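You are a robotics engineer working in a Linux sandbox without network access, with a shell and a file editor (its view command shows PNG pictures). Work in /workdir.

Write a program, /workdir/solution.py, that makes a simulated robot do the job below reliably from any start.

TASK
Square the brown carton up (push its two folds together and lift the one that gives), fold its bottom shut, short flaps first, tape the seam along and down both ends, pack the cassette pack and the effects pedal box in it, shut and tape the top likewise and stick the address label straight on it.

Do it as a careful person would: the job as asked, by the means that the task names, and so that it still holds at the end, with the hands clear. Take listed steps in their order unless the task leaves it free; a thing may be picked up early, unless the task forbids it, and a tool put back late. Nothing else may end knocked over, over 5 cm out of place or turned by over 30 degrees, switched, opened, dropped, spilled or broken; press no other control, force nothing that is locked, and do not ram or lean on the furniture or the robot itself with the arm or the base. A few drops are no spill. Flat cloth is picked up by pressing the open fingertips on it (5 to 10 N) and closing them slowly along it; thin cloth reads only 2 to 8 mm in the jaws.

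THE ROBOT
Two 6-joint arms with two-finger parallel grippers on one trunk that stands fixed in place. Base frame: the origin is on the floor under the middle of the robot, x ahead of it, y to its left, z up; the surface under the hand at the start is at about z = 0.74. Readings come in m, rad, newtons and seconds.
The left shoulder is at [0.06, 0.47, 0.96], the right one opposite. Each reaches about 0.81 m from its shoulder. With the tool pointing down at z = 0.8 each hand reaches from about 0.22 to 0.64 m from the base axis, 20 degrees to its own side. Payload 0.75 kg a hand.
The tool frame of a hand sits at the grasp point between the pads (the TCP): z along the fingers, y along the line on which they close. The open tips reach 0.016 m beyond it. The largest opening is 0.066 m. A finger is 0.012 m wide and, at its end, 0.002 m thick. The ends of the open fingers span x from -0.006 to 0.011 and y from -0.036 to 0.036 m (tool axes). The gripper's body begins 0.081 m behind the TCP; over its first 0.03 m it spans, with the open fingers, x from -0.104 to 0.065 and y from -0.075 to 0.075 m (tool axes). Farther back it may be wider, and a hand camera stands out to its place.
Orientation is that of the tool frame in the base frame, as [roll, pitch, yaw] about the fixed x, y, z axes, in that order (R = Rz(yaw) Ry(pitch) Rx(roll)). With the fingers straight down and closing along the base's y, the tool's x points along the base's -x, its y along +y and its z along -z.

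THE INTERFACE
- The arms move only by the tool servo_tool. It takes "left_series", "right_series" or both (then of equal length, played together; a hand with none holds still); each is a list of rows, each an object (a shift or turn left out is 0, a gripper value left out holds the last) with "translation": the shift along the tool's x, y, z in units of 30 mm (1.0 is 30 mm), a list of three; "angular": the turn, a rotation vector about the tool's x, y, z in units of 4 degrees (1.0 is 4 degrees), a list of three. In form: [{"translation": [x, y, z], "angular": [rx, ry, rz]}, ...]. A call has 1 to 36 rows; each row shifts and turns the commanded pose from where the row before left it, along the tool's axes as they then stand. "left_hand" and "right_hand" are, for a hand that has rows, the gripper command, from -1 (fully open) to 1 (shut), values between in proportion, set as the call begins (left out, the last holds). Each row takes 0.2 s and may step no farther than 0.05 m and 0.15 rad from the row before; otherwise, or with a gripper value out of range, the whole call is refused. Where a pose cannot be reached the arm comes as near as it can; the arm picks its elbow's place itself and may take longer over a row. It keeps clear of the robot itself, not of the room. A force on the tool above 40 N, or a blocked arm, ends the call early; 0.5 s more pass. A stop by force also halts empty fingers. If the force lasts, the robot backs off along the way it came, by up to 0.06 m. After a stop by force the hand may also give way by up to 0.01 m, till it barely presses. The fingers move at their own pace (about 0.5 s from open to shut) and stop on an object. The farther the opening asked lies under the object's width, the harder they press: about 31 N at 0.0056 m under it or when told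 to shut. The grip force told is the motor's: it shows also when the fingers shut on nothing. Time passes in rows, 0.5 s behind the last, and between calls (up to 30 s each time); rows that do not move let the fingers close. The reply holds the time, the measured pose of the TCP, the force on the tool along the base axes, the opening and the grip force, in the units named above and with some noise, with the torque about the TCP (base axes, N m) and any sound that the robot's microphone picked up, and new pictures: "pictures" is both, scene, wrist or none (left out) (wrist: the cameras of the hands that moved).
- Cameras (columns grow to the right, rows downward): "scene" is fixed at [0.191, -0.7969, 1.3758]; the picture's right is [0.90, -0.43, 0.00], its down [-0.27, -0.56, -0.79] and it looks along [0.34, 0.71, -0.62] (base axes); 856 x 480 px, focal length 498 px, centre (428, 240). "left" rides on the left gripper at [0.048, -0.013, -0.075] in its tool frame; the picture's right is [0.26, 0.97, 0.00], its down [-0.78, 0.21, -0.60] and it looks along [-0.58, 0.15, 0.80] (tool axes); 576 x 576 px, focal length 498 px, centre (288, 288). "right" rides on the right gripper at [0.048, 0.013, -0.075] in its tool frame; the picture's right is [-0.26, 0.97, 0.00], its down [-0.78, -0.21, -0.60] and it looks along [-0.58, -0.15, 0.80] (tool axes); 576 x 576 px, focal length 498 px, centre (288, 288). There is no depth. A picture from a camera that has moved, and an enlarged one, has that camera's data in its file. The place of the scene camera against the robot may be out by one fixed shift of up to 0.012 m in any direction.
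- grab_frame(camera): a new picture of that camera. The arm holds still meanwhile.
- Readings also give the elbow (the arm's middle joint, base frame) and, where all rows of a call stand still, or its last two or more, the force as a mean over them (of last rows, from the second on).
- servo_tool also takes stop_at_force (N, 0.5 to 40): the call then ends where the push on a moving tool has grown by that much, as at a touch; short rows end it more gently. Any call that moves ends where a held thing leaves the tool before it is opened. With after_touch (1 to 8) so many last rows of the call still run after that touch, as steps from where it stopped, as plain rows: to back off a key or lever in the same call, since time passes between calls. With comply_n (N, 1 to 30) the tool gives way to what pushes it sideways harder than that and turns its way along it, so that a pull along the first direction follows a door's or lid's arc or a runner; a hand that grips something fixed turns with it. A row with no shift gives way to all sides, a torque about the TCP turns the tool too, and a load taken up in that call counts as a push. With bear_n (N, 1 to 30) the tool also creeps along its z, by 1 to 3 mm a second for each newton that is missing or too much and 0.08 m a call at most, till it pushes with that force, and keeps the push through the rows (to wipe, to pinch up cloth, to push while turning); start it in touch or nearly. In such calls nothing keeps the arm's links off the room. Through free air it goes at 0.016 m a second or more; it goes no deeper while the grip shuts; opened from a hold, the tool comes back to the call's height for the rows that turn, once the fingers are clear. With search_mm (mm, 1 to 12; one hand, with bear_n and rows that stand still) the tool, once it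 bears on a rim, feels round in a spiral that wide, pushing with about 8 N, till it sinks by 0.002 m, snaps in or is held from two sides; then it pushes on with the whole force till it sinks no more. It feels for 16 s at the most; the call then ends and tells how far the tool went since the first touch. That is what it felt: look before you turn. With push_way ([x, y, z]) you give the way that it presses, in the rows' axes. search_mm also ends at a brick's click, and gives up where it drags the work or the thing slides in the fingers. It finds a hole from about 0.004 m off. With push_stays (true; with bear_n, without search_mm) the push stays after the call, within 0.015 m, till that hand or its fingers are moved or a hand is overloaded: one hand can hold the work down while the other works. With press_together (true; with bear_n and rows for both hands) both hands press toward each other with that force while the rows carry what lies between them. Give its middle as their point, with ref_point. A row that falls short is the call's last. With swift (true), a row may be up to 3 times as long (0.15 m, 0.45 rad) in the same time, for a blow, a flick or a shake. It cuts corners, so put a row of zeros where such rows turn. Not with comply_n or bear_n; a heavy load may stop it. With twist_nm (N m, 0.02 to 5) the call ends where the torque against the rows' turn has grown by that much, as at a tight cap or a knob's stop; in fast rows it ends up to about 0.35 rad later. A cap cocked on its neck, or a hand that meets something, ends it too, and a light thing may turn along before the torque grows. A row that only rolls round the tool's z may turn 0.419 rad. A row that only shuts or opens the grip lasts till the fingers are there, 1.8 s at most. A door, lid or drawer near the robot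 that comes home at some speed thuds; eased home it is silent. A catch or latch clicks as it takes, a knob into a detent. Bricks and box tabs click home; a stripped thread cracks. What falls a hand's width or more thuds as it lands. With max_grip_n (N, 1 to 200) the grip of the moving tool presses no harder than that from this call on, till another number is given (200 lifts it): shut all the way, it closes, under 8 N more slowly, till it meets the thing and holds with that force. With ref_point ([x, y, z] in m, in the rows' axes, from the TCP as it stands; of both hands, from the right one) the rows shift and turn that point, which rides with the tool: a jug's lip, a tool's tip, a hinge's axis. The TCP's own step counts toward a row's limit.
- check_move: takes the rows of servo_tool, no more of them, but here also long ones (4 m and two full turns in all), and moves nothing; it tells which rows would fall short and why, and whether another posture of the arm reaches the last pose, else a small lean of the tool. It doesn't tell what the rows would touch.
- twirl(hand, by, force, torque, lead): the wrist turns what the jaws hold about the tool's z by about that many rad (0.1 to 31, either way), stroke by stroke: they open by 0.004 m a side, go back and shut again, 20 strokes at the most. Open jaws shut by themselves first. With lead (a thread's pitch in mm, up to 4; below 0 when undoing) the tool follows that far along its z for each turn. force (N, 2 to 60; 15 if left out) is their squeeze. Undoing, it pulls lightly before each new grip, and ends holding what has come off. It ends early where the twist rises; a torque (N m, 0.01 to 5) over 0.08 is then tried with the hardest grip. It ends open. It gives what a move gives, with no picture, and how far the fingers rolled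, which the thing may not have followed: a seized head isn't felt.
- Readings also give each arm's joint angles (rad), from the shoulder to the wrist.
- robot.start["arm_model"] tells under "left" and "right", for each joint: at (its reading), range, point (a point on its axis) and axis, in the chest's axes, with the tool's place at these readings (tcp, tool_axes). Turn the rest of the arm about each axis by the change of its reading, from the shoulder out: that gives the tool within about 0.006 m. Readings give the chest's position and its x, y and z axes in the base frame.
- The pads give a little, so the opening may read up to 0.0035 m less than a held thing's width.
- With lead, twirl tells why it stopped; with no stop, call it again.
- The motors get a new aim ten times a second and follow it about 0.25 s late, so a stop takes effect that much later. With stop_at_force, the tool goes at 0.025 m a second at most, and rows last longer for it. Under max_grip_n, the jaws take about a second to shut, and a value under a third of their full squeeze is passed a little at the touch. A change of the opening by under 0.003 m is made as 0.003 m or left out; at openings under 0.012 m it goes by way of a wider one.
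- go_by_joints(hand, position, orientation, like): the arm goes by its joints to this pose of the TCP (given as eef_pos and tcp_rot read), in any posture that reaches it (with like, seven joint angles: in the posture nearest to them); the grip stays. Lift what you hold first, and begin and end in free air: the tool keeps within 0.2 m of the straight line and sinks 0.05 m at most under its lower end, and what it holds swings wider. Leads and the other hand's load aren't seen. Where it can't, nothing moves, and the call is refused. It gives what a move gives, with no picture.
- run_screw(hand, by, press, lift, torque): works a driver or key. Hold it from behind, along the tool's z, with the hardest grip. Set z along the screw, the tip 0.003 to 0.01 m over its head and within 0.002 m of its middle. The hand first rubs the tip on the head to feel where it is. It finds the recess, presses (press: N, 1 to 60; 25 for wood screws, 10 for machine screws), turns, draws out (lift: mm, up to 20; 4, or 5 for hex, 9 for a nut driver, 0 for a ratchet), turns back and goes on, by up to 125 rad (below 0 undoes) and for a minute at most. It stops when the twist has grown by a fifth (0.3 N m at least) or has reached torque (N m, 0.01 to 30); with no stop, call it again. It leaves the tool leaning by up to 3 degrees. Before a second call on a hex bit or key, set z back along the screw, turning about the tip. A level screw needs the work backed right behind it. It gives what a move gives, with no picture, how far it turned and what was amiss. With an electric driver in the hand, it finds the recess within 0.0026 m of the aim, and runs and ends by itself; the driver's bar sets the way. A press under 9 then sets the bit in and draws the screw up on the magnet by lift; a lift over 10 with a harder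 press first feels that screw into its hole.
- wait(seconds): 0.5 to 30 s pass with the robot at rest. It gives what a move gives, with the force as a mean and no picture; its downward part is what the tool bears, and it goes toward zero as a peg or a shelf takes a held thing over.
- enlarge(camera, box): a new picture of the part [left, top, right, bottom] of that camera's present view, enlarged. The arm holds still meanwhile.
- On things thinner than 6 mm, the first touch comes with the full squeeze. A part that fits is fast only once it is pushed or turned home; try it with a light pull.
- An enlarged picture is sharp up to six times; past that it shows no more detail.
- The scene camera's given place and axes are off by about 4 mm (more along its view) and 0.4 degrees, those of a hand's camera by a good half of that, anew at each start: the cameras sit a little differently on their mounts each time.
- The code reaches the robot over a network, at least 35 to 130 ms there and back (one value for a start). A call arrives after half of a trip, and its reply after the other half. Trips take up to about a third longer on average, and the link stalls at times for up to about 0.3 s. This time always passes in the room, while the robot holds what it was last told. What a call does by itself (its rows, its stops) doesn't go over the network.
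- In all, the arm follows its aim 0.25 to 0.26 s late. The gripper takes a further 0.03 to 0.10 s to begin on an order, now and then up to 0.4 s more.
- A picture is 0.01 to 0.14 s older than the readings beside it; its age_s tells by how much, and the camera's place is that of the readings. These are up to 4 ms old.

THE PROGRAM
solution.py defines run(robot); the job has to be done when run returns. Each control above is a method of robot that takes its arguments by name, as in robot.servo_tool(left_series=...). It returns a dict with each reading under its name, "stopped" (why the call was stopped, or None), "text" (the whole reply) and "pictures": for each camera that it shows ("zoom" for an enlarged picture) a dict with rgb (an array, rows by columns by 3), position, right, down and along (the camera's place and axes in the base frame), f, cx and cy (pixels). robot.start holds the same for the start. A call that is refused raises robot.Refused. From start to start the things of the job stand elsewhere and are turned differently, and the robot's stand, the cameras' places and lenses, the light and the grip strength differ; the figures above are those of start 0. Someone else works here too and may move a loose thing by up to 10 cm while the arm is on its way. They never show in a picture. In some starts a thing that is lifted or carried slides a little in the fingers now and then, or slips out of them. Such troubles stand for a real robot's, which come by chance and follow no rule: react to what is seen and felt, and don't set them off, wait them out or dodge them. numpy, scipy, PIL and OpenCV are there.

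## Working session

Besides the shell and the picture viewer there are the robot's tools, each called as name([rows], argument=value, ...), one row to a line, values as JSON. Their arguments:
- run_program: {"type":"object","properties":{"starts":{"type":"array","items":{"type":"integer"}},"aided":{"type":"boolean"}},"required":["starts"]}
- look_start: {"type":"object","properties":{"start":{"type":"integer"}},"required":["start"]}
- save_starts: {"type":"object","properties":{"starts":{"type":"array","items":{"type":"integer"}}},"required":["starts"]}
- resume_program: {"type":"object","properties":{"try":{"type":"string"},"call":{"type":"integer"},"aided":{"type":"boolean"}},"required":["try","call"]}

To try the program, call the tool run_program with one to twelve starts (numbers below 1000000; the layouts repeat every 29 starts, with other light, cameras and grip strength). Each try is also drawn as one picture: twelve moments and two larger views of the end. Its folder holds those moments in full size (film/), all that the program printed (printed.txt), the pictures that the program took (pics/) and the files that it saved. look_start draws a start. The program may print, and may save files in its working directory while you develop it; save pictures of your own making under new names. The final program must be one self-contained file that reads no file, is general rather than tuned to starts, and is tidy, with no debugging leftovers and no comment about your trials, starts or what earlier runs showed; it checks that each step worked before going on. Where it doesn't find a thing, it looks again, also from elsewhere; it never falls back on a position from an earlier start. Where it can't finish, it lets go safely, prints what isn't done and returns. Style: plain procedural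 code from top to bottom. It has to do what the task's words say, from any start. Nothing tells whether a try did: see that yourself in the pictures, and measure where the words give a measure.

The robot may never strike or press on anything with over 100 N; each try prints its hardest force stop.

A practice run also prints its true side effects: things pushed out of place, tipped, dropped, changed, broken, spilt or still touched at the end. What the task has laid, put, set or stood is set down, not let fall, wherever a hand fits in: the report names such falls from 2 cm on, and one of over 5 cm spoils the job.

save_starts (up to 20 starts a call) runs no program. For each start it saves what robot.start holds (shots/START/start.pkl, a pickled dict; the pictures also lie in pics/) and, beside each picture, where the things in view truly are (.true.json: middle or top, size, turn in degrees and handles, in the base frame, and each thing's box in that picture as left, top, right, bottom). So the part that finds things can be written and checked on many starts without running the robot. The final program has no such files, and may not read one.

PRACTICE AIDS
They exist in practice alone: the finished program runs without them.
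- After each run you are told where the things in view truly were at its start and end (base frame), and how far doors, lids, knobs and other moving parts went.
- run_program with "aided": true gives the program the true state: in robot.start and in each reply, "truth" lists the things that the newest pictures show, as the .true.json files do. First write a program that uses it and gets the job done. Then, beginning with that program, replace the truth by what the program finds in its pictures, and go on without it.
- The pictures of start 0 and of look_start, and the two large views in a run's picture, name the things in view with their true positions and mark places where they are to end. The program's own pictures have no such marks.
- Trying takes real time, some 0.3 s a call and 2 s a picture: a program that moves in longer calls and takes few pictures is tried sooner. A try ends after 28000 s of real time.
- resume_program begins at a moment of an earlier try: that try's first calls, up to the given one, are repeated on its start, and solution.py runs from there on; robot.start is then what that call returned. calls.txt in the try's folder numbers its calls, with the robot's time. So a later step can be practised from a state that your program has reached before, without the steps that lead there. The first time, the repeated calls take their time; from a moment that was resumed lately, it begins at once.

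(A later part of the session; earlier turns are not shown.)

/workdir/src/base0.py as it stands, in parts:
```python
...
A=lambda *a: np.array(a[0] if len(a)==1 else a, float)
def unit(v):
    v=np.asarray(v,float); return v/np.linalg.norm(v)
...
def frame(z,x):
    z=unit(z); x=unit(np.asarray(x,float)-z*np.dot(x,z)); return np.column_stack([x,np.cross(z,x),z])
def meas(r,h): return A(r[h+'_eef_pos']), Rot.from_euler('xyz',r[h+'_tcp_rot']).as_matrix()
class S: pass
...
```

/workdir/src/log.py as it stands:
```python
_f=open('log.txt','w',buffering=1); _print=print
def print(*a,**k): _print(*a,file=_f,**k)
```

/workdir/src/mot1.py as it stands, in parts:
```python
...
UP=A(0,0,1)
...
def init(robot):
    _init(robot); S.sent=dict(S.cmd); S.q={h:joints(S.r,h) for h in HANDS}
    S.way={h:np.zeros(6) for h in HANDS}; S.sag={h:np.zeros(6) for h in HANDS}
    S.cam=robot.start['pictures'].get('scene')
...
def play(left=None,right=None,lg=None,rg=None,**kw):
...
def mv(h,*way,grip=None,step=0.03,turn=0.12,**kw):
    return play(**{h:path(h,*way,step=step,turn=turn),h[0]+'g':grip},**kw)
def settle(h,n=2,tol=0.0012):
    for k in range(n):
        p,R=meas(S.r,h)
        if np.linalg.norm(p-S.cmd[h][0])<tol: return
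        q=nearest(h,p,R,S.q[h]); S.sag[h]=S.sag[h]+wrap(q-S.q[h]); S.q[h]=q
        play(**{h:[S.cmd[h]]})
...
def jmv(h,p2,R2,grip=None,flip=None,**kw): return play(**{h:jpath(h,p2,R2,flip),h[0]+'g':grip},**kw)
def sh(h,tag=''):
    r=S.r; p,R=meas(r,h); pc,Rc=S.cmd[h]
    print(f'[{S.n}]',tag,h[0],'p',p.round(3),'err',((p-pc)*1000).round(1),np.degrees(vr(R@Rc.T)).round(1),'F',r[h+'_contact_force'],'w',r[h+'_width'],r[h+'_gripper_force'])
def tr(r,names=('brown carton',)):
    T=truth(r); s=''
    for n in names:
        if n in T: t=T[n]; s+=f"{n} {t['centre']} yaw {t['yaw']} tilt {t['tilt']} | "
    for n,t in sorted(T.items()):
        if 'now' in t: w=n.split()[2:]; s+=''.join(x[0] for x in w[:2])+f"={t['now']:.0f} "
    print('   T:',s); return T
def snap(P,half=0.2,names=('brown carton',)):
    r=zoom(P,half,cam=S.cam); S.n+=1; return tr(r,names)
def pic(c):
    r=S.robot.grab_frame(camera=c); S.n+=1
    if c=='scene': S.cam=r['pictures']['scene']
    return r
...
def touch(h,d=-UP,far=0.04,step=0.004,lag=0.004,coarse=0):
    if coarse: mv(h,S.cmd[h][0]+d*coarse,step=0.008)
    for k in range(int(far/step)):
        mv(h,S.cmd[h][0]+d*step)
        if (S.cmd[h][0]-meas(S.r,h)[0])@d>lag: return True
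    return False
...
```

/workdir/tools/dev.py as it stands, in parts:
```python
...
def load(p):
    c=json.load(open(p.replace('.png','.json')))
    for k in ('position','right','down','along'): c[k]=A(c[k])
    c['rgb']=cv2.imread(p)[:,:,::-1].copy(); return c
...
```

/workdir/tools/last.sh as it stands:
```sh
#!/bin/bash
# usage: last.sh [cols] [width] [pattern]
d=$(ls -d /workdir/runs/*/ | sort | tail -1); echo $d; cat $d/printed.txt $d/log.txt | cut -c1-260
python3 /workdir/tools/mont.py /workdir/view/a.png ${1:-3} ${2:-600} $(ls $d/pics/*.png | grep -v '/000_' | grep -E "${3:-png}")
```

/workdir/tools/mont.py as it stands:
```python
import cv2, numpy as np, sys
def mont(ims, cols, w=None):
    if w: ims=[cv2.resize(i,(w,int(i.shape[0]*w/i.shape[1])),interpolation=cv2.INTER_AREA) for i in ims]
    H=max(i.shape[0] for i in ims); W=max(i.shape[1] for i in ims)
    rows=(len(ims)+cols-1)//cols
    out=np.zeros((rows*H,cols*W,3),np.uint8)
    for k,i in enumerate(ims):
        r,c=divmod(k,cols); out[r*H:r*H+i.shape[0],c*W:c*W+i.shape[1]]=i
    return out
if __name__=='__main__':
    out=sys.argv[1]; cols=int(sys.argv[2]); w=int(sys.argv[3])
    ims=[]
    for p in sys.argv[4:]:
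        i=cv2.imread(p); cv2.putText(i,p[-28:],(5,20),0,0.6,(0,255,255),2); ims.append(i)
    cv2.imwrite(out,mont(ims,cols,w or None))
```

```bash
cd /workdir && cat > src/dev1.py <<'EOF'
import copy,base64
class Proxy:
    def __init__(s,robot): s.rb=robot; s.start=robot.start; s.Refused=robot.Refused; s.n=0; s.f=open('state.pkl','wb')
    def save(s):
        d={k:v for k,v in vars(S).items() if not k.startswith('__') and k not in ('robot','r','cam','n')}
        if getattr(S,'cam',None): d['cam']={k:v for k,v in S.cam.items() if k!='rgb'}
        pickle.dump((s.n,d),s.f); s.f.flush()
    def __getattr__(s,name):
        f=getattr(s.rb,name)
        def g(**k):
            s.save(); s.n+=1; r=f(**k); S.calls=s.n; return r
        return g
_run=run
def run(robot):
    p=Proxy(robot); init(p); S.calls=0
    if RESUME:
        p.n,d=pickle.loads(base64.b64decode(RESUME))
        for k,v in d.items(): setattr(S,k,v)
    try: _run(p)
    except Exception:
        import traceback; print(traceback.format_exc()[-900:])
    p.save()
EOF
cat > mk.sh <<'EOF'
#!/usr/bin/env python3
# usage: mk.sh [-r try call] files...
import sys,pickle,base64,py_compile
a=sys.argv[1:]; res=''
if a[0]=='-r':
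    f=open(f'/workdir/runs/{a[1]}/state.pkl','rb'); want=int(a[2]); got=None
    try:
        while True:
            x=pickle.load(f)
            if x[0]==want: got=x
    except EOFError: pass
    res=base64.b64encode(pickle.dumps(got)).decode(); assert got; a=a[3:]
s=''.join(open('/workdir/'+f).read() for f in ['src/base0.py','src/log.py','src/kin.py','src/mot1.py']+a)
s+=f'RESUME={res!r}\n'+open('/workdir/src/dev1.py').read()
open('/workdir/solution.py','w').write(s); py_compile.compile('/workdir/solution.py',doraise=True)
EOF
sed -i 's/\[{S.n}\]/[{S.calls}]/; s/print(.   T:.,s)/print(f"   T[{S.calls}]:",s)/' src/mot1.py
sed -i 's/cam=cam or S.robot.start\[.pictures.\].get(.scene.) or S.cam/cam=cam or S.cam/' src/kin.py
cat > exp/s1.py <<'EOF'
def run(robot):
    a=np.radians(-90); u=A(np.cos(a),np.sin(a),0); v=A(-u[1],u[0],0); c=A(0.49,-0.055,0.74)
    hz=unit(v+0.55*u); Rl=frame(hz*0.72-UP*0.69,np.cross(UP,hz)); 
    tip=c+u*0.015-v*0.14; pl=tip-Rl[:,2]*0.016
    jmv('left',pl+UP*0.12,Rl,grip=1); mv('left',pl+UP*0.02); settle('left'); touch('left',coarse=0.016); sh('left'); z0=meas(S.r,'left')[0][2]
    mv('left',A(pl[0],pl[1],z0+0.0055)); settle('left'); sh('left'); pic('left')
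    mv('left',S.cmd['left'][0]+v*0.02,step=0.003); sh('left'); pic('left'); tr(S.r)
    mv('left',S.cmd['left'][0]-UP*0.012,step=0.004); sh('left'); pic('left'); T=snap(c+u*0.07); c=A(T['brown carton']['centre']); c[2]=0.74
    Rr=frame(-u*np.cos(0.7)-UP*np.sin(0.7),v); low=Rr[:,1]*np.sign(-Rr[2,1])*0.034+Rr[:,2]*0.016
    p=c+u*0.275-v*0.02-low
    jmv('right',p+UP*0.1,Rr,grip=-1); mv('right',p+UP*0.02); settle('right'); touch('right',coarse=0.016); sh('right')
    mv('right',S.cmd['right'][0]-u*0.035+UP*0.003,step=0.004); sh('right'); snap(c+u*0.07)
    for a0,a1 in ((0,10),(10,25),(25,50),(50,90)):
        P=[]
        for a in np.radians(np.arange(a0+2.5,a1+1,2.5)):
            P.append((c+u*0.105-v*0.02+0.135*(u*np.cos(a)+UP*np.sin(a))-low,Rr))
        play(right=P); sh('right'); sh('left'); T=snap(c+u*0.07)
        if T['brown carton left wall']['now']<a1*0.4: break
EOF
./mk.sh exp/s1.py
```

```text
(no output)
```

run_program(starts=[9], aided=true)

```text
start 9: the program ran to its end; ended at 40 s after 33 calls; force stops 0; side effects: post carton right is still touched; post carton front bottom is still touched; picture: runs/022_start9/film.png
truly, at the start (base frame, m): brown carton middle [0.49, -0.055, 0.742], turned -90.0 degrees; cassette pack middle [0.548, 0.108, 0.775], turned 164.0 degrees; brown carton inside top [0.445, -0.055, 0.818], turned -90.0 degrees; effects pedal box middle [0.387, 0.18, 0.764], turned -94.0 degrees; address label middle [0.62, 0.24, 0.815], turned -90.0 degrees; brown carton back bottom flap middle [0.401, -0.205, 0.751], turned to 0.0 degrees (shut 90.0, open 0.0); brown carton front bottom flap middle [0.401, -0.055, 0.742], turned to 0.0 degrees (shut 90.0, open 0.0); brown carton back wall middle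 [0.49, -0.205, 0.751], turned to 178.0 degrees (shut 90.0, open 0.0); brown carton left bottom flap middle [0.405, -0.025, 0.748], turned to 0.0 degrees (shut 90.0, open 0.0); brown carton left wall middle [0.49, -0.025, 0.748], turned to 2.0 degrees (shut 90.0, open 0.0); brown carton back top flap middle [0.579, -0.205, 0.751], turned to 0.0 degrees (shut 90.0, open 0.0); brown carton front top flap middle [0.579, -0.055, 0.742], turned to 0.0 degrees (shut 90.0, open 0.0); brown carton left top flap middle [0.575, -0.025, 0.748], turned to 0.0 degrees (shut 90.0, open 0.0); label feeder middle [0.646, 0.24, 0.777], turned -90.0 degrees; red tape gun middle [0.529, -0.486, 0.769], turned 10.0 degrees
truly, at the end (base frame, m): brown carton middle [0.492, -0.044, 0.743], turned -88.0 degrees; cassette pack middle [0.548, 0.108, 0.775], turned 164.0 degrees; effects pedal box middle [0.387, 0.18, 0.764], turned -94.0 degrees; address label middle [0.62, 0.24, 0.815], turned -90.0 degrees; brown carton front bottom flap middle [0.403, -0.048, 0.742], turned to 1.1 degrees (shut 90.0, open 0.0); brown carton right wall middle [0.495, -0.159, 0.819], turned to 84.0 degrees (shut 90.0, open 0.0); brown carton back wall middle [0.49, -0.06, 0.896], turned to 96.0 degrees (shut 90.0, open 0.0); brown carton right bottom flap middle [0.41, -0.162, 0.817], turned to -0.0 degrees (shut 90.0, open 0.0); brown carton back bottom flap middle [0.401, -0.063, 0.893], turned to 1.6 degrees (shut 90.0, open 0.0); brown carton right top flap middle [0.58, -0.155, 0.82], turned to -0.0 degrees (shut 90.0, open 0.0); brown carton back top flap middle [0.579, -0.056, 0.897], turned to 0.0 degrees (shut 90.0, open 0.0); brown carton left bottom flap middle [0.402, 0.051, 0.818], turned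 to 0.3 degrees (shut 90.0, open 0.0); brown carton left wall middle [0.487, 0.055, 0.819], turned to 84.0 degrees (shut 90.0, open 0.0); brown carton front top flap middle [0.581, -0.041, 0.744], turned to 0.0 degrees (shut 90.0, open 0.0); brown carton left top flap middle [0.572, 0.057, 0.821], turned to 1.4 degrees (shut 90.0, open 0.0); red tape gun middle [0.529, -0.486, 0.769], turned 10.0 degrees
truly, parts that move: brown carton back bottom flap turns from 90 (shut) to 0 (open) degrees: 0 at the start, 0 to 1.6 on the way, 1.6 at the end; brown carton front bottom flap turns from 90 (shut) to 0 (open) degrees: 0 at the start, 0 to 1.1 on the way, 1.1 at the end; brown carton back wall turns from 90 (shut) to 0 (open) degrees: 178 at the start, 96 to 178 on the way, 96 at the end; brown carton left bottom flap turns from 90 (shut) to 0 (open) degrees: 0 at the start, 0 to 0.4 on the way, 0.3 at the end; brown carton left wall turns from 90 (shut) to 0 (open) degrees: 2 at the start, 2 to 84 on the way, 84 at the end; brown carton back top flap turns from 90 (shut) to 0 (open) degrees: 0 at the start, 0 to 0 on the way, 0 at the end; brown carton front top flap turns from 90 (shut) to 0 (open) degrees: 0 at the start, 0 to 0 on the way, 0 at the end; brown carton left top flap turns from 90 (shut) to 0 (open) degrees: 0 at the start, 0 to 1.4 on the way, 1.4 at the end
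```

```bash
cd /workdir && tools/last.sh 3 500 | cut -c1-200
```

```text
/workdir/runs/022_start9/
[6]  l p [ 0.342 -0.065  0.755] err [ 2.1 -0.9  4.1] [-0.1 -0.6 -0.1] F [-2.4, 5.9, 3.4] w 0.0 26.0
[9]  l p [ 0.339 -0.063  0.761] err [-0.7  1.4  0.5] [0.3 0.3 0.1] F [-1.3, 7.6, 2.5] w 0.0 25.7
[11]  l p [ 0.36  -0.065  0.762] err [-0.3 -0.4  1.7] [0.  0.  0.2] F [-3.7, 6.8, 4.3] w 0.0 25.5
   T[12]: brown carton [0.491, -0.055, 0.742] yaw -90.0 tilt 0 | bb=0 bt=0 bw=178 fb=0 ft=0 lb=0 lt=0 lw=2 
[13]  l p [ 0.362 -0.067  0.756] err [ 1.7 -2.5  7.1] [-0.2 -0.1  0.1] F [-1.5, 5.4, 5.3] w 0.0 25.5
   T[15]: brown carton [0.492, -0.056, 0.742] yaw -90.0 tilt 0 | bb=0 bt=0 bw=178 fb=-0 ft=0 lb=0 lt=0 lw=2 
[23]  r p [ 0.473 -0.322  0.776] err [ 1.4 -0.6  7.2] [0.3 0.  0.1] F [-11.8, -3.7, 14.0] w 0.0649 0.1
[24]  r p [ 0.476 -0.287  0.777] err [ 4.1 -1.   5.7] [-0.1 -0.6  0.1] F [-1.5, -2.0, -2.0] w 0.066 0.1
   T[25]: brown carton [0.491, -0.052, 0.742] yaw -89.0 tilt 0 | bb=0 bt=0 bw=177 fb=-0 ft=0 lb=0 lt=0 lw=3 
[26]  r p [ 0.472 -0.285  0.799] err [ 0.3 -1.  -1.1] [0.  0.1 0.3] F [4.8, -1.4, -5.6] w 0.066 0.1
[26]  l p [ 0.363 -0.069  0.756] err [ 3.1 -4.5  7.1] [-0.5 -0.4 -0.2] F [-1.8, 2.3, 5.9] w 0.0 25.7
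   T[27]: brown carton [0.491, -0.051, 0.745] yaw -90.0 tilt 1 | bb=0 bt=0 bw=170 fb=-0 ft=0 lb=0 lt=0 lw=10 
[28]  r p [ 0.472 -0.277  0.833] err [ 0.4 -3.  -0.8] [-0.2  0.3 -0.1] F [2.6, -2.1, -5.8] w 0.066 0.1
[28]  l p [ 0.364 -0.068  0.756] err [ 4.5 -4.1  7.3] [-0.6 -0.5 -0.1] F [-0.2, 1.5, 5.7] w 0.0 26.0
   T[29]: brown carton [0.491, -0.049, 0.754] yaw -89.0 tilt 6 | bb=0 bt=0 bw=159 fb=-0 ft=0 lb=0 lt=0 lw=21 
[30]  r p [ 0.474 -0.243  0.879] err [ 1.5 -5.  -0.7] [-0.3  0.  -0.1] F [0.1, -1.3, -4.8] w 0.066 0.1
[30]  l p [ 0.365 -0.068  0.756] err [ 5.  -3.6  7. ] [-0.5 -0.4  0. ] F [-0.3, 1.8, 4.6] w 0.0 26.3
   T[31]: brown carton [0.492, -0.048, 0.748] yaw -88.0 tilt 3 | bb=0 bt=0 bw=135 fb=-0 ft=0 lb=0 lt=0 lw=45 rb=-0 rt=-0 rw=45 
[32]  r p [ 0.474 -0.156  0.913] err [ 2.1 -4.4  1.4] [-0.7 -0.5 -0.3] F [-4.7, -3.6, 0.7] w 0.066 0.0
[32]  l p [ 0.365 -0.068  0.756] err [ 4.7 -3.8  6.8] [-0.5 -0.4 -0.1] F [-0.1, 0.6, 5.2] w 0.0 25.6
   T[33]: brown carton [0.492, -0.044, 0.743] yaw -88.0 tilt 1 | bb=2 bt=0 bw=96 fb=1 ft=0 lb=0 lt=1 lw=84 rb=-0 rt=-0 rw=84 
```

View /workdir/view/a.png

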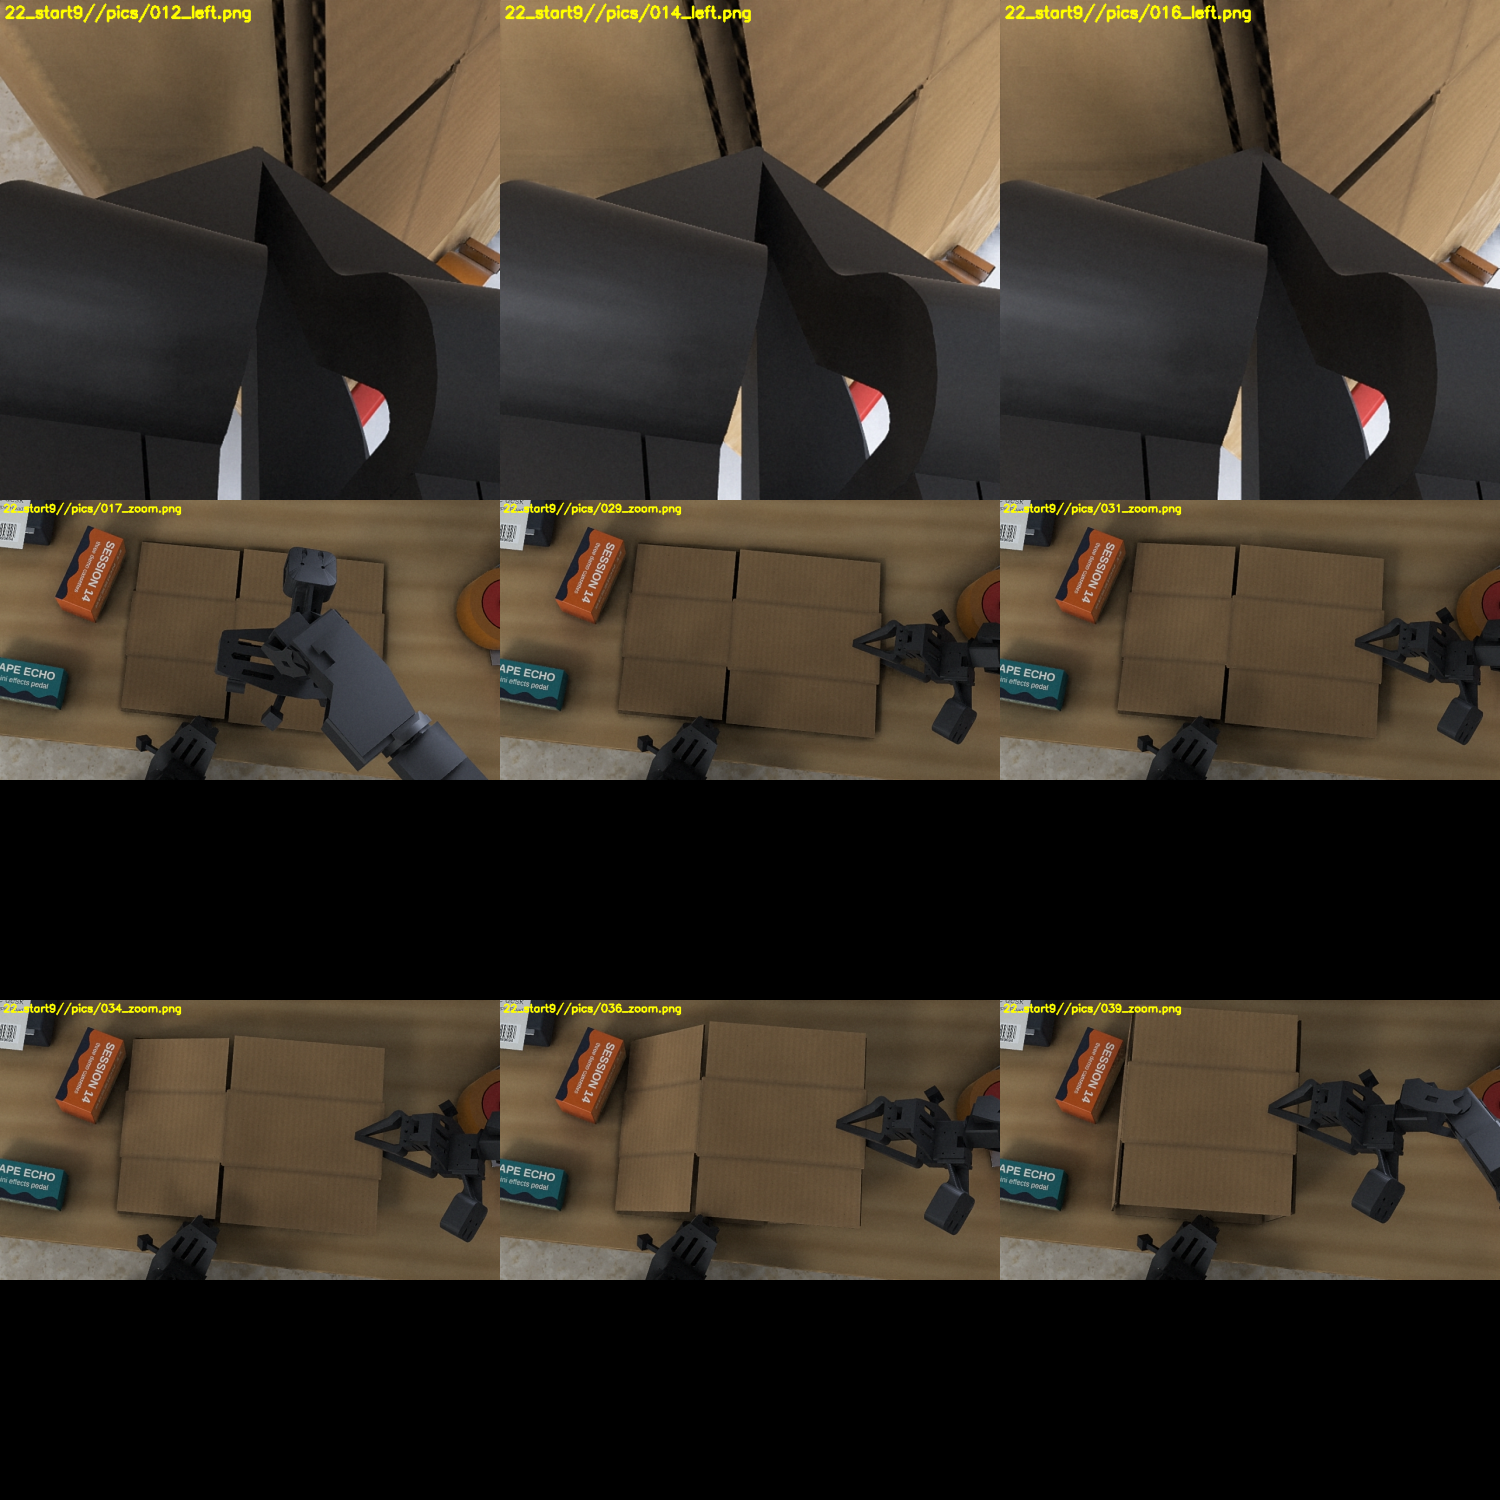

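```bash
cd /workdir && cat > exp/s2.py <<'EOF'
def run(robot):
    a=np.radians(-89); u=A(np.cos(a),np.sin(a),0); v=A(-u[1],u[0],0); c=A(0.492,-0.046,0.74)
    Rr=S.cmd['right'][1]; low=Rr[:,1]*np.sign(-Rr[2,1])*0.034+Rr[:,2]*0.016
    p0=S.cmd['right'][0]
    def arc(a0,a1,r=0.125):
        play(right=[(c+u*0.105-v*0.02+r*(u*np.cos(a)+UP*np.sin(a))-low,Rr) for a in np.radians(np.linspace(a0,a1,int(abs(a1-a0)/4)+1))])
    arc(86,45); snap(c+u*0.07); robot.wait(seconds=15); snap(c+u*0.07)
    for top in (100,112,124):
        arc(45,top); sh('right'); snap(c+u*0.07); arc(top,45); snap(c+u*0.07)
    robot.wait(seconds=30); snap(c+u*0.07)
EOF
./mk.sh -r 022_start9 33 exp/s2.py
```

```text
(no output)
```

resume_program(try="022_start9", call=33, aided=true)

```text
start 9: the program ran to its end; ended at 114 s after 18 calls; force stops 0; side effects: post carton front bottom is still touched; picture: runs/023_start9/film.png
truly, at the start (base frame, m): brown carton middle [0.49, -0.055, 0.742], turned -90.0 degrees; cassette pack middle [0.548, 0.108, 0.775], turned 164.0 degrees; brown carton inside top [0.445, -0.055, 0.818], turned -90.0 degrees; effects pedal box middle [0.387, 0.18, 0.764], turned -94.0 degrees; address label middle [0.62, 0.24, 0.815], turned -90.0 degrees; brown carton back bottom flap middle [0.401, -0.205, 0.751], turned to 0.0 degrees (shut 90.0, open 0.0); brown carton front bottom flap middle [0.401, -0.055, 0.742], turned to 0.0 degrees (shut 90.0, open 0.0); brown carton back wall middle [0.49, -0.205, 0.751], turned to 178.0 degrees (shut 90.0, open 0.0); brown carton left bottom flap middle [0.405, -0.025, 0.748], turned to 0.0 degrees (shut 90.0, open 0.0); brown carton left wall middle [0.49, -0.025, 0.748], turned to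 2.0 degrees (shut 90.0, open 0.0); brown carton back top flap middle [0.579, -0.205, 0.751], turned to 0.0 degrees (shut 90.0, open 0.0); brown carton front top flap middle [0.579, -0.055, 0.742], turned to 0.0 degrees (shut 90.0, open 0.0); brown carton left top flap middle [0.575, -0.025, 0.748], turned to 0.0 degrees (shut 90.0, open 0.0); label feeder middle [0.646, 0.24, 0.777], turned -90.0 degrees; red tape gun middle [0.529, -0.486, 0.769], turned 10.0 degrees
truly, at the end (base frame, m): brown carton middle [0.493, -0.043, 0.742], turned -87.0 degrees; cassette pack middle [0.551, 0.135, 0.775], turned -180.0 degrees; effects pedal box middle [0.387, 0.18, 0.764], turned -94.0 degrees; address label middle [0.62, 0.24, 0.815], turned -90.0 degrees; brown carton front bottom flap middle [0.404, -0.047, 0.742], turned to -0.0 degrees (shut 90.0, open 0.0); brown carton right wall middle [0.499, -0.186, 0.808], turned to 60.9 degrees (shut 90.0, open 0.0); brown carton right bottom flap middle [0.414, -0.19, 0.808], turned to -0.0 degrees (shut 90.0, open 0.0); brown carton back wall middle [0.496, -0.116, 0.877], turned to 119.1 degrees (shut 90.0, open 0.0); brown carton left bottom flap middle [0.405, 0.023, 0.81], turned to 0.3 degrees (shut 90.0, open 0.0); brown carton right top flap middle [0.584, -0.182, 0.808], turned to -0.0 degrees (shut 90.0, open 0.0); brown carton back bottom flap middle [0.407, -0.12, 0.876], turned to 1.5 degrees (shut 90.0, open 0.0); brown carton back top flap middle [0.585, -0.112, 0.877], turned to 0.0 degrees (shut 90.0, open 0.0); brown carton left wall middle [0.49, 0.027, 0.81], turned to 60.9 degrees (shut 90.0, open 0.0); brown carton front top flap middle [0.581, -0.039, 0.742], turned to 0.1 degrees (shut 90.0, open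 0.0); brown carton left top flap middle [0.574, 0.03, 0.81], turned to 1.3 degrees (shut 90.0, open 0.0); red tape gun middle [0.529, -0.486, 0.769], turned 10.0 degrees
truly, parts that move: brown carton back bottom flap turns from 90 (shut) to 0 (open) degrees: 0 at the start, 0 to 1.6 on the way, 1.5 at the end; brown carton front bottom flap turns from 90 (shut) to 0 (open) degrees: 0 at the start, -0.1 to 1.1 on the way, -0 at the end; brown carton back wall turns from 90 (shut) to 0 (open) degrees: 178 at the start, 58.6 to 178 on the way, 119.1 at the end; brown carton left bottom flap turns from 90 (shut) to 0 (open) degrees: 0 at the start, 0 to 0.4 on the way, 0.3 at the end; brown carton left wall turns from 90 (shut) to 0 (open) degrees: 2 at the start, 2 to 121.4 on the way, 60.9 at the end; brown carton back top flap turns from 90 (shut) to 0 (open) degrees: 0 at the start, 0 to 0 on the way, 0 at the end; brown carton front top flap turns from 90 (shut) to 0 (open) degrees: 0 at the start, 0 to 0.1 on the way, 0.1 at the end; brown carton left top flap turns from 90 (shut) to 0 (open) degrees: 0 at the start, 0 to 3.3 on the way, 1.3 at the end
```

```bash
cd /workdir && tools/last.sh 3 500 | cut -c1-200
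```

```text
/workdir/runs/023_start9/
   T[35]: brown carton [0.492, -0.044, 0.742] yaw -88.0 tilt 0 | bb=2 bt=0 bw=135 fb=-0 ft=0 lb=0 lt=1 lw=45 rb=-0 rt=-0 rw=45 
   T[37]: brown carton [0.492, -0.044, 0.742] yaw -88.0 tilt 0 | bb=2 bt=0 bw=136 fb=-0 ft=0 lb=0 lt=1 lw=44 rb=-0 rt=-0 rw=44 
[38]  r p [ 0.476 -0.125  0.9  ] err [ 3.  -5.3  1.1] [-0.7 -0.4 -0. ] F [-5.0, -4.2, 0.4] w 0.066 0.0
   T[39]: brown carton [0.493, -0.043, 0.742] yaw -87.0 tilt 0 | bb=2 bt=0 bw=83 fb=-0 ft=0 lb=0 lt=2 lw=97 rb=-0 rt=-0 rw=97 
   T[41]: brown carton [0.493, -0.043, 0.742] yaw -87.0 tilt 0 | bb=2 bt=0 bw=135 fb=-0 ft=0 lb=0 lt=1 lw=45 rb=-0 rt=-0 rw=45 
[42]  r p [ 0.476 -0.099  0.896] err [ 3.5 -4.   3.3] [-0.5 -0.4 -0.3] F [-4.7, -4.8, 2.3] w 0.066 0.1
   T[43]: brown carton [0.493, -0.043, 0.742] yaw -87.0 tilt 0 | bb=2 bt=0 bw=71 fb=-0 ft=0 lb=0 lt=3 lw=109 rb=-0 rt=-0 rw=109 
   T[45]: brown carton [0.493, -0.043, 0.742] yaw -87.0 tilt 0 | bb=2 bt=0 bw=132 fb=-0 ft=0 lb=0 lt=1 lw=48 rb=-0 rt=-0 rw=48 
[46]  r p [ 0.476 -0.075  0.883] err [ 3.7 -3.   3.5] [-0.3 -0.4 -0.4] F [-6.7, -5.6, 2.8] w 0.066 0.0
   T[47]: brown carton [0.493, -0.043, 0.742] yaw -87.0 tilt 0 | bb=2 bt=0 bw=59 fb=-0 ft=0 lb=0 lt=2 lw=121 rb=-0 rt=-0 rw=121 
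   T[49]: brown carton [0.493, -0.043, 0.742] yaw -87.0 tilt 0 | bb=2 bt=0 bw=119 fb=-0 ft=0 lb=0 lt=1 lw=61 rb=-0 rt=-0 rw=61 
   T[51]: brown carton [0.493, -0.043, 0.742] yaw -87.0 tilt 0 | bb=2 bt=0 bw=119 fb=-0 ft=0 lb=0 lt=1 lw=61 rb=-0 rt=-0 rw=61 
```

```bash
cd /workdir && cat > exp/s2.py <<'EOF'
def run(robot):
    a=np.radians(-87); u=A(np.cos(a),np.sin(a),0); v=A(-u[1],u[0],0); c=A(0.493,-0.043,0.74)
    Rr=S.cmd['right'][1]; low=Rr[:,1]*np.sign(-Rr[2,1])*0.034+Rr[:,2]*0.016
    def arc(a0,a1,r=0.125):
        play(right=[(c+u*0.105-v*0.02+r*(u*np.cos(a)+UP*np.sin(a))-low,Rr) for a in np.radians(np.linspace(a0,a1,int(abs(a1-a0)/4)+1))])
    arc(45,149); sh('right'); snap(c+u*0.07); arc(149,75); T=snap(c+u*0.07)
    c=A(T['brown carton']['centre']); c[2]=0.74
    mv('right',S.cmd['right'][0]+u*0.05,S.cmd['right'][0]+u*0.05+UP*0.1)
    R=frame(-UP+v*0.3-u*0.3,-v); hg=c+v*0.051+UP*0.153+u*0.06
    jmv('right',hg+v*0.04+UP*0.06,R,grip=1)
    tip=lambda a,r=0.05:(hg+r*(v*np.cos(a)-UP*np.sin(a))-R[:,2]*0.016,R)
    R=frame(-UP*0.8-u*0.6-v*0.3,-v)
    jmv('right',*tip(-0.6)); settle('right')
    for top in (45,70,90):
        play(right=[tip(a) for a in np.radians(np.arange(-20,top+1,5))]); sh('right'); snap(c+u*0.07)
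        play(right=[tip(a) for a in np.radians(np.arange(top,-21,-5))]); snap(c+u*0.07)
EOF
./mk.sh -r 023_start9 51 exp/s2.py
```

```text
(no output)
```

resume_program(try="023_start9", call=51, aided=true)

```text
start 9: the program ran to its end; ended at 127 s after 5 calls; force stops 0; side effects: none; picture: runs/024_start9/film.png
truly, at the start (base frame, m): brown carton middle [0.49, -0.055, 0.742], turned -90.0 degrees; cassette pack middle [0.548, 0.108, 0.775], turned 164.0 degrees; brown carton inside top [0.445, -0.055, 0.818], turned -90.0 degrees; effects pedal box middle [0.387, 0.18, 0.764], turned -94.0 degrees; address label middle [0.62, 0.24, 0.815], turned -90.0 degrees; brown carton back bottom flap middle [0.401, -0.205, 0.751], turned to 0.0 degrees (shut 90.0, open 0.0); brown carton front bottom flap middle [0.401, -0.055, 0.742], turned to 0.0 degrees (shut 90.0, open 0.0); brown carton back wall middle [0.49, -0.205, 0.751], turned to 178.0 degrees (shut 90.0, open 0.0); brown carton left bottom flap middle [0.405, -0.025, 0.748], turned to 0.0 degrees (shut 90.0, open 0.0); brown carton left wall middle [0.49, -0.025, 0.748], turned to 2.0 degrees (shut 90.0, open 0.0); brown carton back top flap middle [0.579, -0.205, 0.751], turned to 0.0 degrees (shut 90.0, open 0.0); brown carton front top flap middle [0.579, -0.055, 0.742], turned to 0.0 degrees (shut 90.0, open 0.0); brown carton left top flap middle [0.575, -0.025, 0.748], turned to 0.0 degrees (shut 90.0, open 0.0); label feeder middle [0.646, 0.24, 0.777], turned -90.0 degrees; red tape gun middle [0.529, -0.486, 0.769], turned 10.0 degrees
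truly, at the end (base frame, m): brown carton middle [0.499, -0.033, 0.742], turned -90.0 degrees; cassette pack middle [0.548, 0.161, 0.775], turned 169.0 degrees; effects pedal box middle [0.387, 0.18, 0.764], turned -94.0 degrees; address label middle [0.62, 0.24, 0.815], turned -90.0 degrees; brown carton front bottom flap middle [0.41, -0.032, 0.742], turned to 0.0 degrees (shut 90.0, open 0.0); brown carton right bottom flap middle [0.414, -0.15, 0.818], turned to -0.9 degrees (shut 90.0, open 0.0); brown carton back bottom flap middle [0.41, -0.052, 0.893], turned to 1.5 degrees (shut 90.0, open 0.0); brown carton left bottom flap middle [0.415, 0.064, 0.818], turned to 0.7 degrees (shut 90.0, open 0.0); brown carton right wall middle [0.499, -0.15, 0.818], turned to 82.3 degrees (shut 90.0, open 0.0); brown carton back wall middle [0.499, -0.053, 0.894], turned to 97.7 degrees (shut 90.0, open 0.0); brown carton left wall middle [0.5, 0.064, 0.818], turned to 82.3 degrees (shut 90.0, open 0.0); brown carton right top flap middle [0.584, -0.15, 0.818], turned to -0.0 degrees (shut 90.0, open 0.0); brown carton back top flap middle [0.588, -0.053, 0.895], turned to -1.3 degrees (shut 90.0, open 0.0); brown carton front top flap middle [0.588, -0.033, 0.742], turned to 0.1 degrees (shut 90.0, open 0.0); brown carton left top flap middle [0.585, 0.063, 0.818], turned to 1.4 degrees (shut 90.0, open 0.0); red tape gun middle [0.529, -0.486, 0.769], turned 10.0 degrees
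truly, parts that move: brown carton back bottom flap turns from 90 (shut) to 0 (open) degrees: 0 at the start, 0 to 1.6 on the way, 1.5 at the end; brown carton front bottom flap turns from 90 (shut) to 0 (open) degrees: 0 at the start, -0.1 to 1.1 on the way, 0 at the end; brown carton back wall turns from 90 (shut) to 0 (open) degrees: 178 at the start, 45 to 178 on the way, 97.7 at the end; brown carton left bottom flap turns from 90 (shut) to 0 (open) degrees: 0 at the start, 0 to 0.7 on the way, 0.7 at the end; brown carton left wall turns from 90 (shut) to 0 (open) degrees: 2 at the start, 2 to 135 on the way, 82.3 at the end; brown carton back top flap turns from 90 (shut) to 0 (open) degrees: 0 at the start, -5.6 to 0 on the way, -1.3 at the end; brown carton front top flap turns from 90 (shut) to 0 (open) degrees: 0 at the start, 0 to 0.1 on the way, 0.1 at the end; brown carton left top flap turns from 90 (shut) to 0 (open) degrees: 0 at the start, 0 to 9.8 on the way, 1.4 at the end
```

```bash
cd /workdir && tools/last.sh 2 500 | cut -c1-200
```

```text
/workdir/runs/024_start9/
[52]  r p [ 0.488 -0.042  0.869] err [ 14.6 -10.3  28.5] [ 1.1 -1.3 -1.5] F [-14.7, -25.3, 22.7] w 0.0656 0.1
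   T[53]: brown carton [0.503, -0.033, 0.745] yaw -87.0 tilt 2 | bb=2 bt=-6 bw=45 fb=0 ft=0 lb=0 lt=10 lw=135 rb=-0 rt=-0 rw=135 
   T[55]: brown carton [0.499, -0.033, 0.742] yaw -90.0 tilt 0 | bb=2 bt=-1 bw=98 fb=0 ft=0 lb=1 lt=1 lw=82 rb=-1 rt=-0 rw=82 
Traceback (most recent call last):
  File "solution.py", line 233, in run
    try: _run(p)
         ~~~~^^^
  File "solution.py", line 207, in run
    jmv('right',hg+v*0.04+UP*0.06,R,grip=1)
    ~~~^^^^^^^^^^^^^^^^^^^^^^^^^^^^^^^^^^^^
  File "solution.py", line 154, in jmv
    def jmv(h,p2,R2,grip=None,flip=None,**kw): return play(**{h:jpath(h,p2,R2,flip),h[0]+'g':grip},**kw)
                                                                ~~~~~^^^^^^^^^^^^^^
  File "solution.py", line 148, in jpath
    q2=min(s,key=lambda s:np.abs(s-q).sum()) if flip is None else ik(h,A(p2),R2)[flip]
       ~~~^^^^^^^^^^^^^^^^^^^^^^^^^^^^^^^^^^
ValueError: min() iterable argument is empty
```

View /workdir/view/a.png

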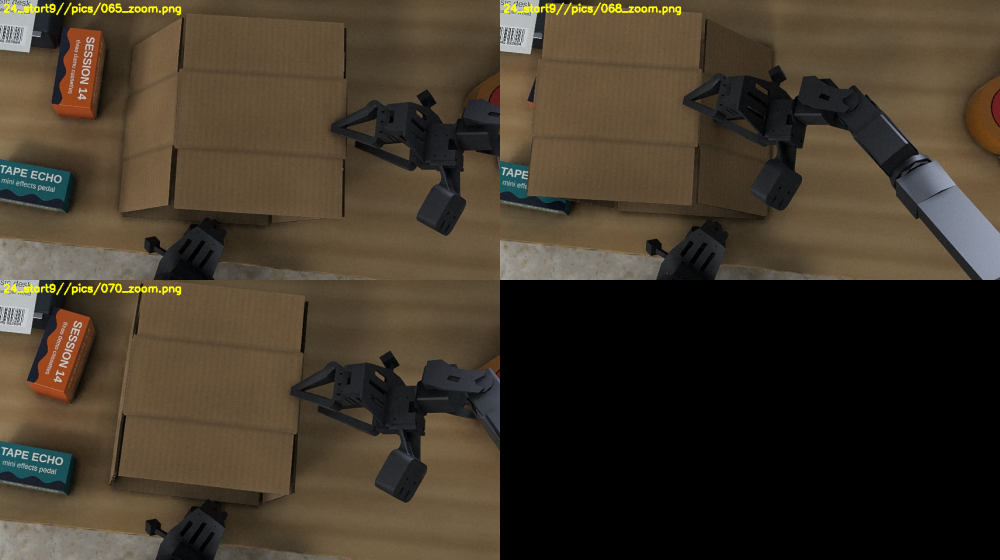

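```bash
cd /workdir && cat > exp/s2.py <<'EOF'
def run(robot):
    a=np.radians(-89); u=A(np.cos(a),np.sin(a),0); v=A(-u[1],u[0],0); c=A(0.492,-0.046,0.74)
    Rr=S.cmd['right'][1]; low=Rr[:,1]*np.sign(-Rr[2,1])*0.034+Rr[:,2]*0.016
    def arc(a0,a1,r=0.125):
        play(right=[(c+u*0.105-v*0.02+r*(u*np.cos(a)+UP*np.sin(a))-low,Rr) for a in np.radians(np.linspace(a0,a1,int(abs(a1-a0)/4)+1))])
    arc(86,94); 
    for top,w in ((94,0),(94,5),(94,25),(110,0),(110,5),(110,25)):
        if top>0: arc(30 if S.calls>35 else 90,top)
        if w: robot.wait(seconds=w)
        print(top,w); snap(c+u*0.07); arc(top,25); snap(c+u*0.07)
EOF
./mk.sh -r 022_start9 33 exp/s2.py
```

```text
(no output)
```

resume_program(try="022_start9", call=33, aided=true)

```text
start 9: the program ran to its end; ended at 157 s after 29 calls; force stops 0; side effects: post carton back is still touched; post carton front bottom is still touched; picture: runs/025_start9/film.png
truly, at the start (base frame, m): brown carton middle [0.49, -0.055, 0.742], turned -90.0 degrees; cassette pack middle [0.548, 0.108, 0.775], turned 164.0 degrees; brown carton inside top [0.445, -0.055, 0.818], turned -90.0 degrees; effects pedal box middle [0.387, 0.18, 0.764], turned -94.0 degrees; address label middle [0.62, 0.24, 0.815], turned -90.0 degrees; brown carton back bottom flap middle [0.401, -0.205, 0.751], turned to 0.0 degrees (shut 90.0, open 0.0); brown carton front bottom flap middle [0.401, -0.055, 0.742], turned to 0.0 degrees (shut 90.0, open 0.0); brown carton back wall middle [0.49, -0.205, 0.751], turned to 178.0 degrees (shut 90.0, open 0.0); brown carton left bottom flap middle [0.405, -0.025, 0.748], turned to 0.0 degrees (shut 90.0, open 0.0); brown carton left wall middle [0.49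, -0.025, 0.748], turned to 2.0 degrees (shut 90.0, open 0.0); brown carton back top flap middle [0.579, -0.205, 0.751], turned to 0.0 degrees (shut 90.0, open 0.0); brown carton front top flap middle [0.579, -0.055, 0.742], turned to 0.0 degrees (shut 90.0, open 0.0); brown carton left top flap middle [0.575, -0.025, 0.748], turned to 0.0 degrees (shut 90.0, open 0.0); label feeder middle [0.646, 0.24, 0.777], turned -90.0 degrees; red tape gun middle [0.529, -0.486, 0.769], turned 10.0 degrees
truly, at the end (base frame, m): brown carton middle [0.492, -0.041, 0.742], turned -87.0 degrees; cassette pack middle [0.55, 0.121, 0.775], turned 175.0 degrees; brown carton inside top [0.447, -0.043, 0.819], turned -87.0 degrees; effects pedal box middle [0.387, 0.18, 0.764], turned -94.0 degrees; address label middle [0.62, 0.24, 0.815], turned -90.0 degrees; brown carton front bottom flap middle [0.403, -0.046, 0.742], turned to -0.0 degrees (shut 90.0, open 0.0); brown carton right wall middle [0.501, -0.202, 0.793], turned to 42.8 degrees (shut 90.0, open 0.0); brown carton right bottom flap middle [0.416, -0.206, 0.793], turned to -0.0 degrees (shut 90.0, open 0.0); brown carton left bottom flap middle [0.404, 0.006, 0.796], turned to 0.3 degrees (shut 90.0, open 0.0); brown carton back wall middle [0.498, -0.151, 0.848], turned to 137.2 degrees (shut 90.0, open 0.0); brown carton right top flap middle [0.585, -0.197, 0.793], turned to -0.0 degrees (shut 90.0, open 0.0); brown carton back bottom flap middle [0.409, -0.155, 0.846], turned to 1.5 degrees (shut 90.0, open 0.0); brown carton back top flap middle [0.587, -0.146, 0.848], turned to 0.0 degrees (shut 90.0, open 0.0); brown carton left wall middle [0.489, 0.01, 0.796], turned to 42.8 degrees (shut 90.0, open 0.0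); brown carton front top flap middle [0.581, -0.036, 0.742], turned to 0.0 degrees (shut 90.0, open 0.0); red tape gun middle [0.529, -0.486, 0.769], turned 10.0 degrees
truly, parts that move: brown carton back bottom flap turns from 90 (shut) to 0 (open) degrees: 0 at the start, 0 to 1.6 on the way, 1.5 at the end; brown carton front bottom flap turns from 90 (shut) to 0 (open) degrees: 0 at the start, 0 to 1.1 on the way, -0 at the end; brown carton back wall turns from 90 (shut) to 0 (open) degrees: 178 at the start, 72.7 to 178 on the way, 137.2 at the end; brown carton left bottom flap turns from 90 (shut) to 0 (open) degrees: 0 at the start, 0 to 0.3 on the way, 0.3 at the end; brown carton left wall turns from 90 (shut) to 0 (open) degrees: 2 at the start, 2 to 107.3 on the way, 42.8 at the end; brown carton back top flap turns from 90 (shut) to 0 (open) degrees: 0 at the start, 0 to 0 on the way, 0 at the end; brown carton front top flap turns from 90 (shut) to 0 (open) degrees: 0 at the start, 0 to 0 on the way, 0 at the end; brown carton left top flap turns from 90 (shut) to 0 (open) degrees: 0 at the start, 0 to 3.1 on the way, 1.4 at the end
```

```bash
cd /workdir && cat runs/025*/log.txt | sed 's/.*| //' | cut -c1-200
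cat > exp/s3.py <<'EOF'
def run(robot):
    a=np.radians(-90); u=A(np.cos(a),np.sin(a),0); v=A(-u[1],u[0],0); c=A(0.499,-0.033,0.74)
    mv('left',S.cmd['left'][0]+A(-0.03,0.02,0.02),S.cmd['left'][0]+A(-0.05,0.1,0.15),S.cmd['left'][0]+A(-0.05,0.3,0.25))
    hg=c-v*0.051+UP*0.153+u*0.02
    R=frame(-UP*0.7-u*0.6+v*0.35,-v)
    tip=lambda a,r=0.05:(hg+r*(-v*np.cos(a)-UP*np.sin(a))-R[:,2]*0.016,R)
    jmv('right',*tip(-0.9),grip=1); settle('right')
    for top,w in ((45,0),(70,0),(70,5),(70,20)):
        play(right=[tip(a) for a in np.radians(np.arange(-20,top+1,5))]); sh('right')
        if w: robot.wait(seconds=w)
        snap(c+u*0.07)
        play(right=[tip(a) for a in np.radians(np.arange(top,-21,-5))]); snap(c+u*0.07)
EOF
./mk.sh -r 024_start9 56 exp/s3.py
```

```text
94 0
bb=2 bt=0 bw=88 fb=-0 lb=0 lt=2 lw=92 rb=-0 rt=-0 rw=92 
bb=2 bt=0 bw=143 fb=-0 ft=0 lb=0 lt=1 lw=37 rb=-0 rt=-0 rw=37 
94 5
bb=2 bt=0 bw=88 fb=-0 lb=0 lt=2 lw=92 rb=-0 rt=-0 rw=92 
bb=2 bt=0 bw=138 fb=-0 ft=0 lb=0 lt=2 lw=42 rb=-0 rt=-0 rw=42 
94 25
bb=2 bt=0 bw=88 fb=-0 lb=0 lt=2 lw=92 rb=-0 rt=-0 rw=92 
bb=2 bt=0 bw=137 fb=-0 ft=0 lb=0 lt=2 lw=43 rb=-0 rt=-0 rw=43 
110 0
bb=2 bt=0 bw=73 fb=-0 ft=0 lb=0 lt=3 lw=107 rb=-0 rt=-0 rw=107 
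bb=2 bt=0 bw=138 fb=-0 ft=0 lb=0 lw=42 rb=-0 rt=-0 rw=42 
110 5
bb=2 bt=0 bw=73 fb=-0 ft=0 lb=0 lt=3 lw=107 rb=-0 rt=-0 rw=107 
bb=2 bt=0 bw=137 fb=-0 ft=0 lb=0 lt=1 lw=43 rb=-0 rt=-0 rw=43 
110 25
bb=2 bt=0 bw=73 fb=-0 ft=0 lb=0 lt=3 lw=107 rb=-0 rt=-0 rw=107 
bb=2 bt=0 bw=137 fb=-0 ft=0 lb=0 lw=43 rb=-0 rt=-0 rw=43 
```

resume_program(try="024_start9", call=56, aided=true)

```text
start 9: the program ran to its end; ended at 197 s after 21 calls; force stops 0; side effects: none; picture: runs/026_start9/film.png
truly, at the start (base frame, m): brown carton middle [0.49, -0.055, 0.742], turned -90.0 degrees; cassette pack middle [0.548, 0.108, 0.775], turned 164.0 degrees; brown carton inside top [0.445, -0.055, 0.818], turned -90.0 degrees; effects pedal box middle [0.387, 0.18, 0.764], turned -94.0 degrees; address label middle [0.62, 0.24, 0.815], turned -90.0 degrees; brown carton back bottom flap middle [0.401, -0.205, 0.751], turned to 0.0 degrees (shut 90.0, open 0.0); brown carton front bottom flap middle [0.401, -0.055, 0.742], turned to 0.0 degrees (shut 90.0, open 0.0); brown carton back wall middle [0.49, -0.205, 0.751], turned to 178.0 degrees (shut 90.0, open 0.0); brown carton left bottom flap middle [0.405, -0.025, 0.748], turned to 0.0 degrees (shut 90.0, open 0.0); brown carton left wall middle [0.49, -0.025, 0.748], turned to 2.0 degrees (shut 90.0, open 0.0); brown carton back top flap middle [0.579, -0.205, 0.751], turned to 0.0 degrees (shut 90.0, open 0.0); brown carton front top flap middle [0.579, -0.055, 0.742], turned to 0.0 degrees (shut 90.0, open 0.0); brown carton left top flap middle [0.575, -0.025, 0.748], turned to 0.0 degrees (shut 90.0, open 0.0); label feeder middle [0.646, 0.24, 0.777], turned -90.0 degrees; red tape gun middle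 [0.529, -0.486, 0.769], turned 10.0 degrees
truly, at the end (base frame, m): brown carton middle [0.563, -0.018, 0.742], turned -90.0 degrees; cassette pack middle [0.548, 0.161, 0.775], turned 169.0 degrees; effects pedal box middle [0.387, 0.18, 0.764], turned -94.0 degrees; address label middle [0.62, 0.24, 0.815], turned -90.0 degrees; brown carton back bottom flap middle [0.475, -0.059, 0.88], turned to 15.5 degrees (shut 90.0, open 0.0); brown carton right bottom flap middle [0.477, -0.146, 0.815], turned to -1.7 degrees (shut 90.0, open 0.0); brown carton back wall middle [0.563, -0.059, 0.89], turned to 105.9 degrees (shut 90.0, open 0.0); brown carton left bottom flap middle [0.479, 0.068, 0.816], turned to 0.7 degrees (shut 90.0, open 0.0); brown carton front bottom flap middle [0.474, -0.018, 0.743], turned to 1.2 degrees (shut 90.0, open 0.0); brown carton right wall middle [0.562, -0.146, 0.815], turned to 74.1 degrees (shut 90.0, open 0.0); brown carton left wall middle [0.564, 0.068, 0.816], turned to 74.1 degrees (shut 90.0, open 0.0); brown carton back top flap middle [0.652, -0.06, 0.89], turned to -1.1 degrees (shut 90.0, open 0.0); brown carton right top flap middle [0.647, -0.146, 0.815], turned to -0.0 degrees (shut 90.0, open 0.0); brown carton left top flap middle [0.648, 0.066, 0.816], turned to 1.3 degrees (shut 90.0, open 0.0); brown carton front top flap middle [0.652, -0.019, 0.742], turned to 0.2 degrees (shut 90.0, open 0.0); label feeder middle [0.646, 0.24, 0.777], turned -90.0 degrees
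truly, parts that move: brown carton back bottom flap turns from 90 (shut) to 0 (open) degrees: 0 at the start, 0 to 35.9 on the way, 15.5 at the end; brown carton front bottom flap turns from 90 (shut) to 0 (open) degrees: 0 at the start, 0 to 3.6 on the way, 1.2 at the end; brown carton back wall turns from 90 (shut) to 0 (open) degrees: 178 at the start, 45 to 178 on the way, 105.9 at the end; brown carton left bottom flap turns from 90 (shut) to 0 (open) degrees: 0 at the start, 0 to 0.7 on the way, 0.7 at the end; brown carton left wall turns from 90 (shut) to 0 (open) degrees: 2 at the start, 2 to 135 on the way, 74.1 at the end; brown carton back top flap turns from 90 (shut) to 0 (open) degrees: 0 at the start, -5.6 to 0 on the way, -1.1 at the end; brown carton front top flap turns from 90 (shut) to 0 (open) degrees: 0 at the start, 0 to 0.2 on the way, 0.2 at the end; brown carton left top flap turns from 90 (shut) to 0 (open) degrees: 0 at the start, 0 to 9.8 on the way, 1.3 at the end
```

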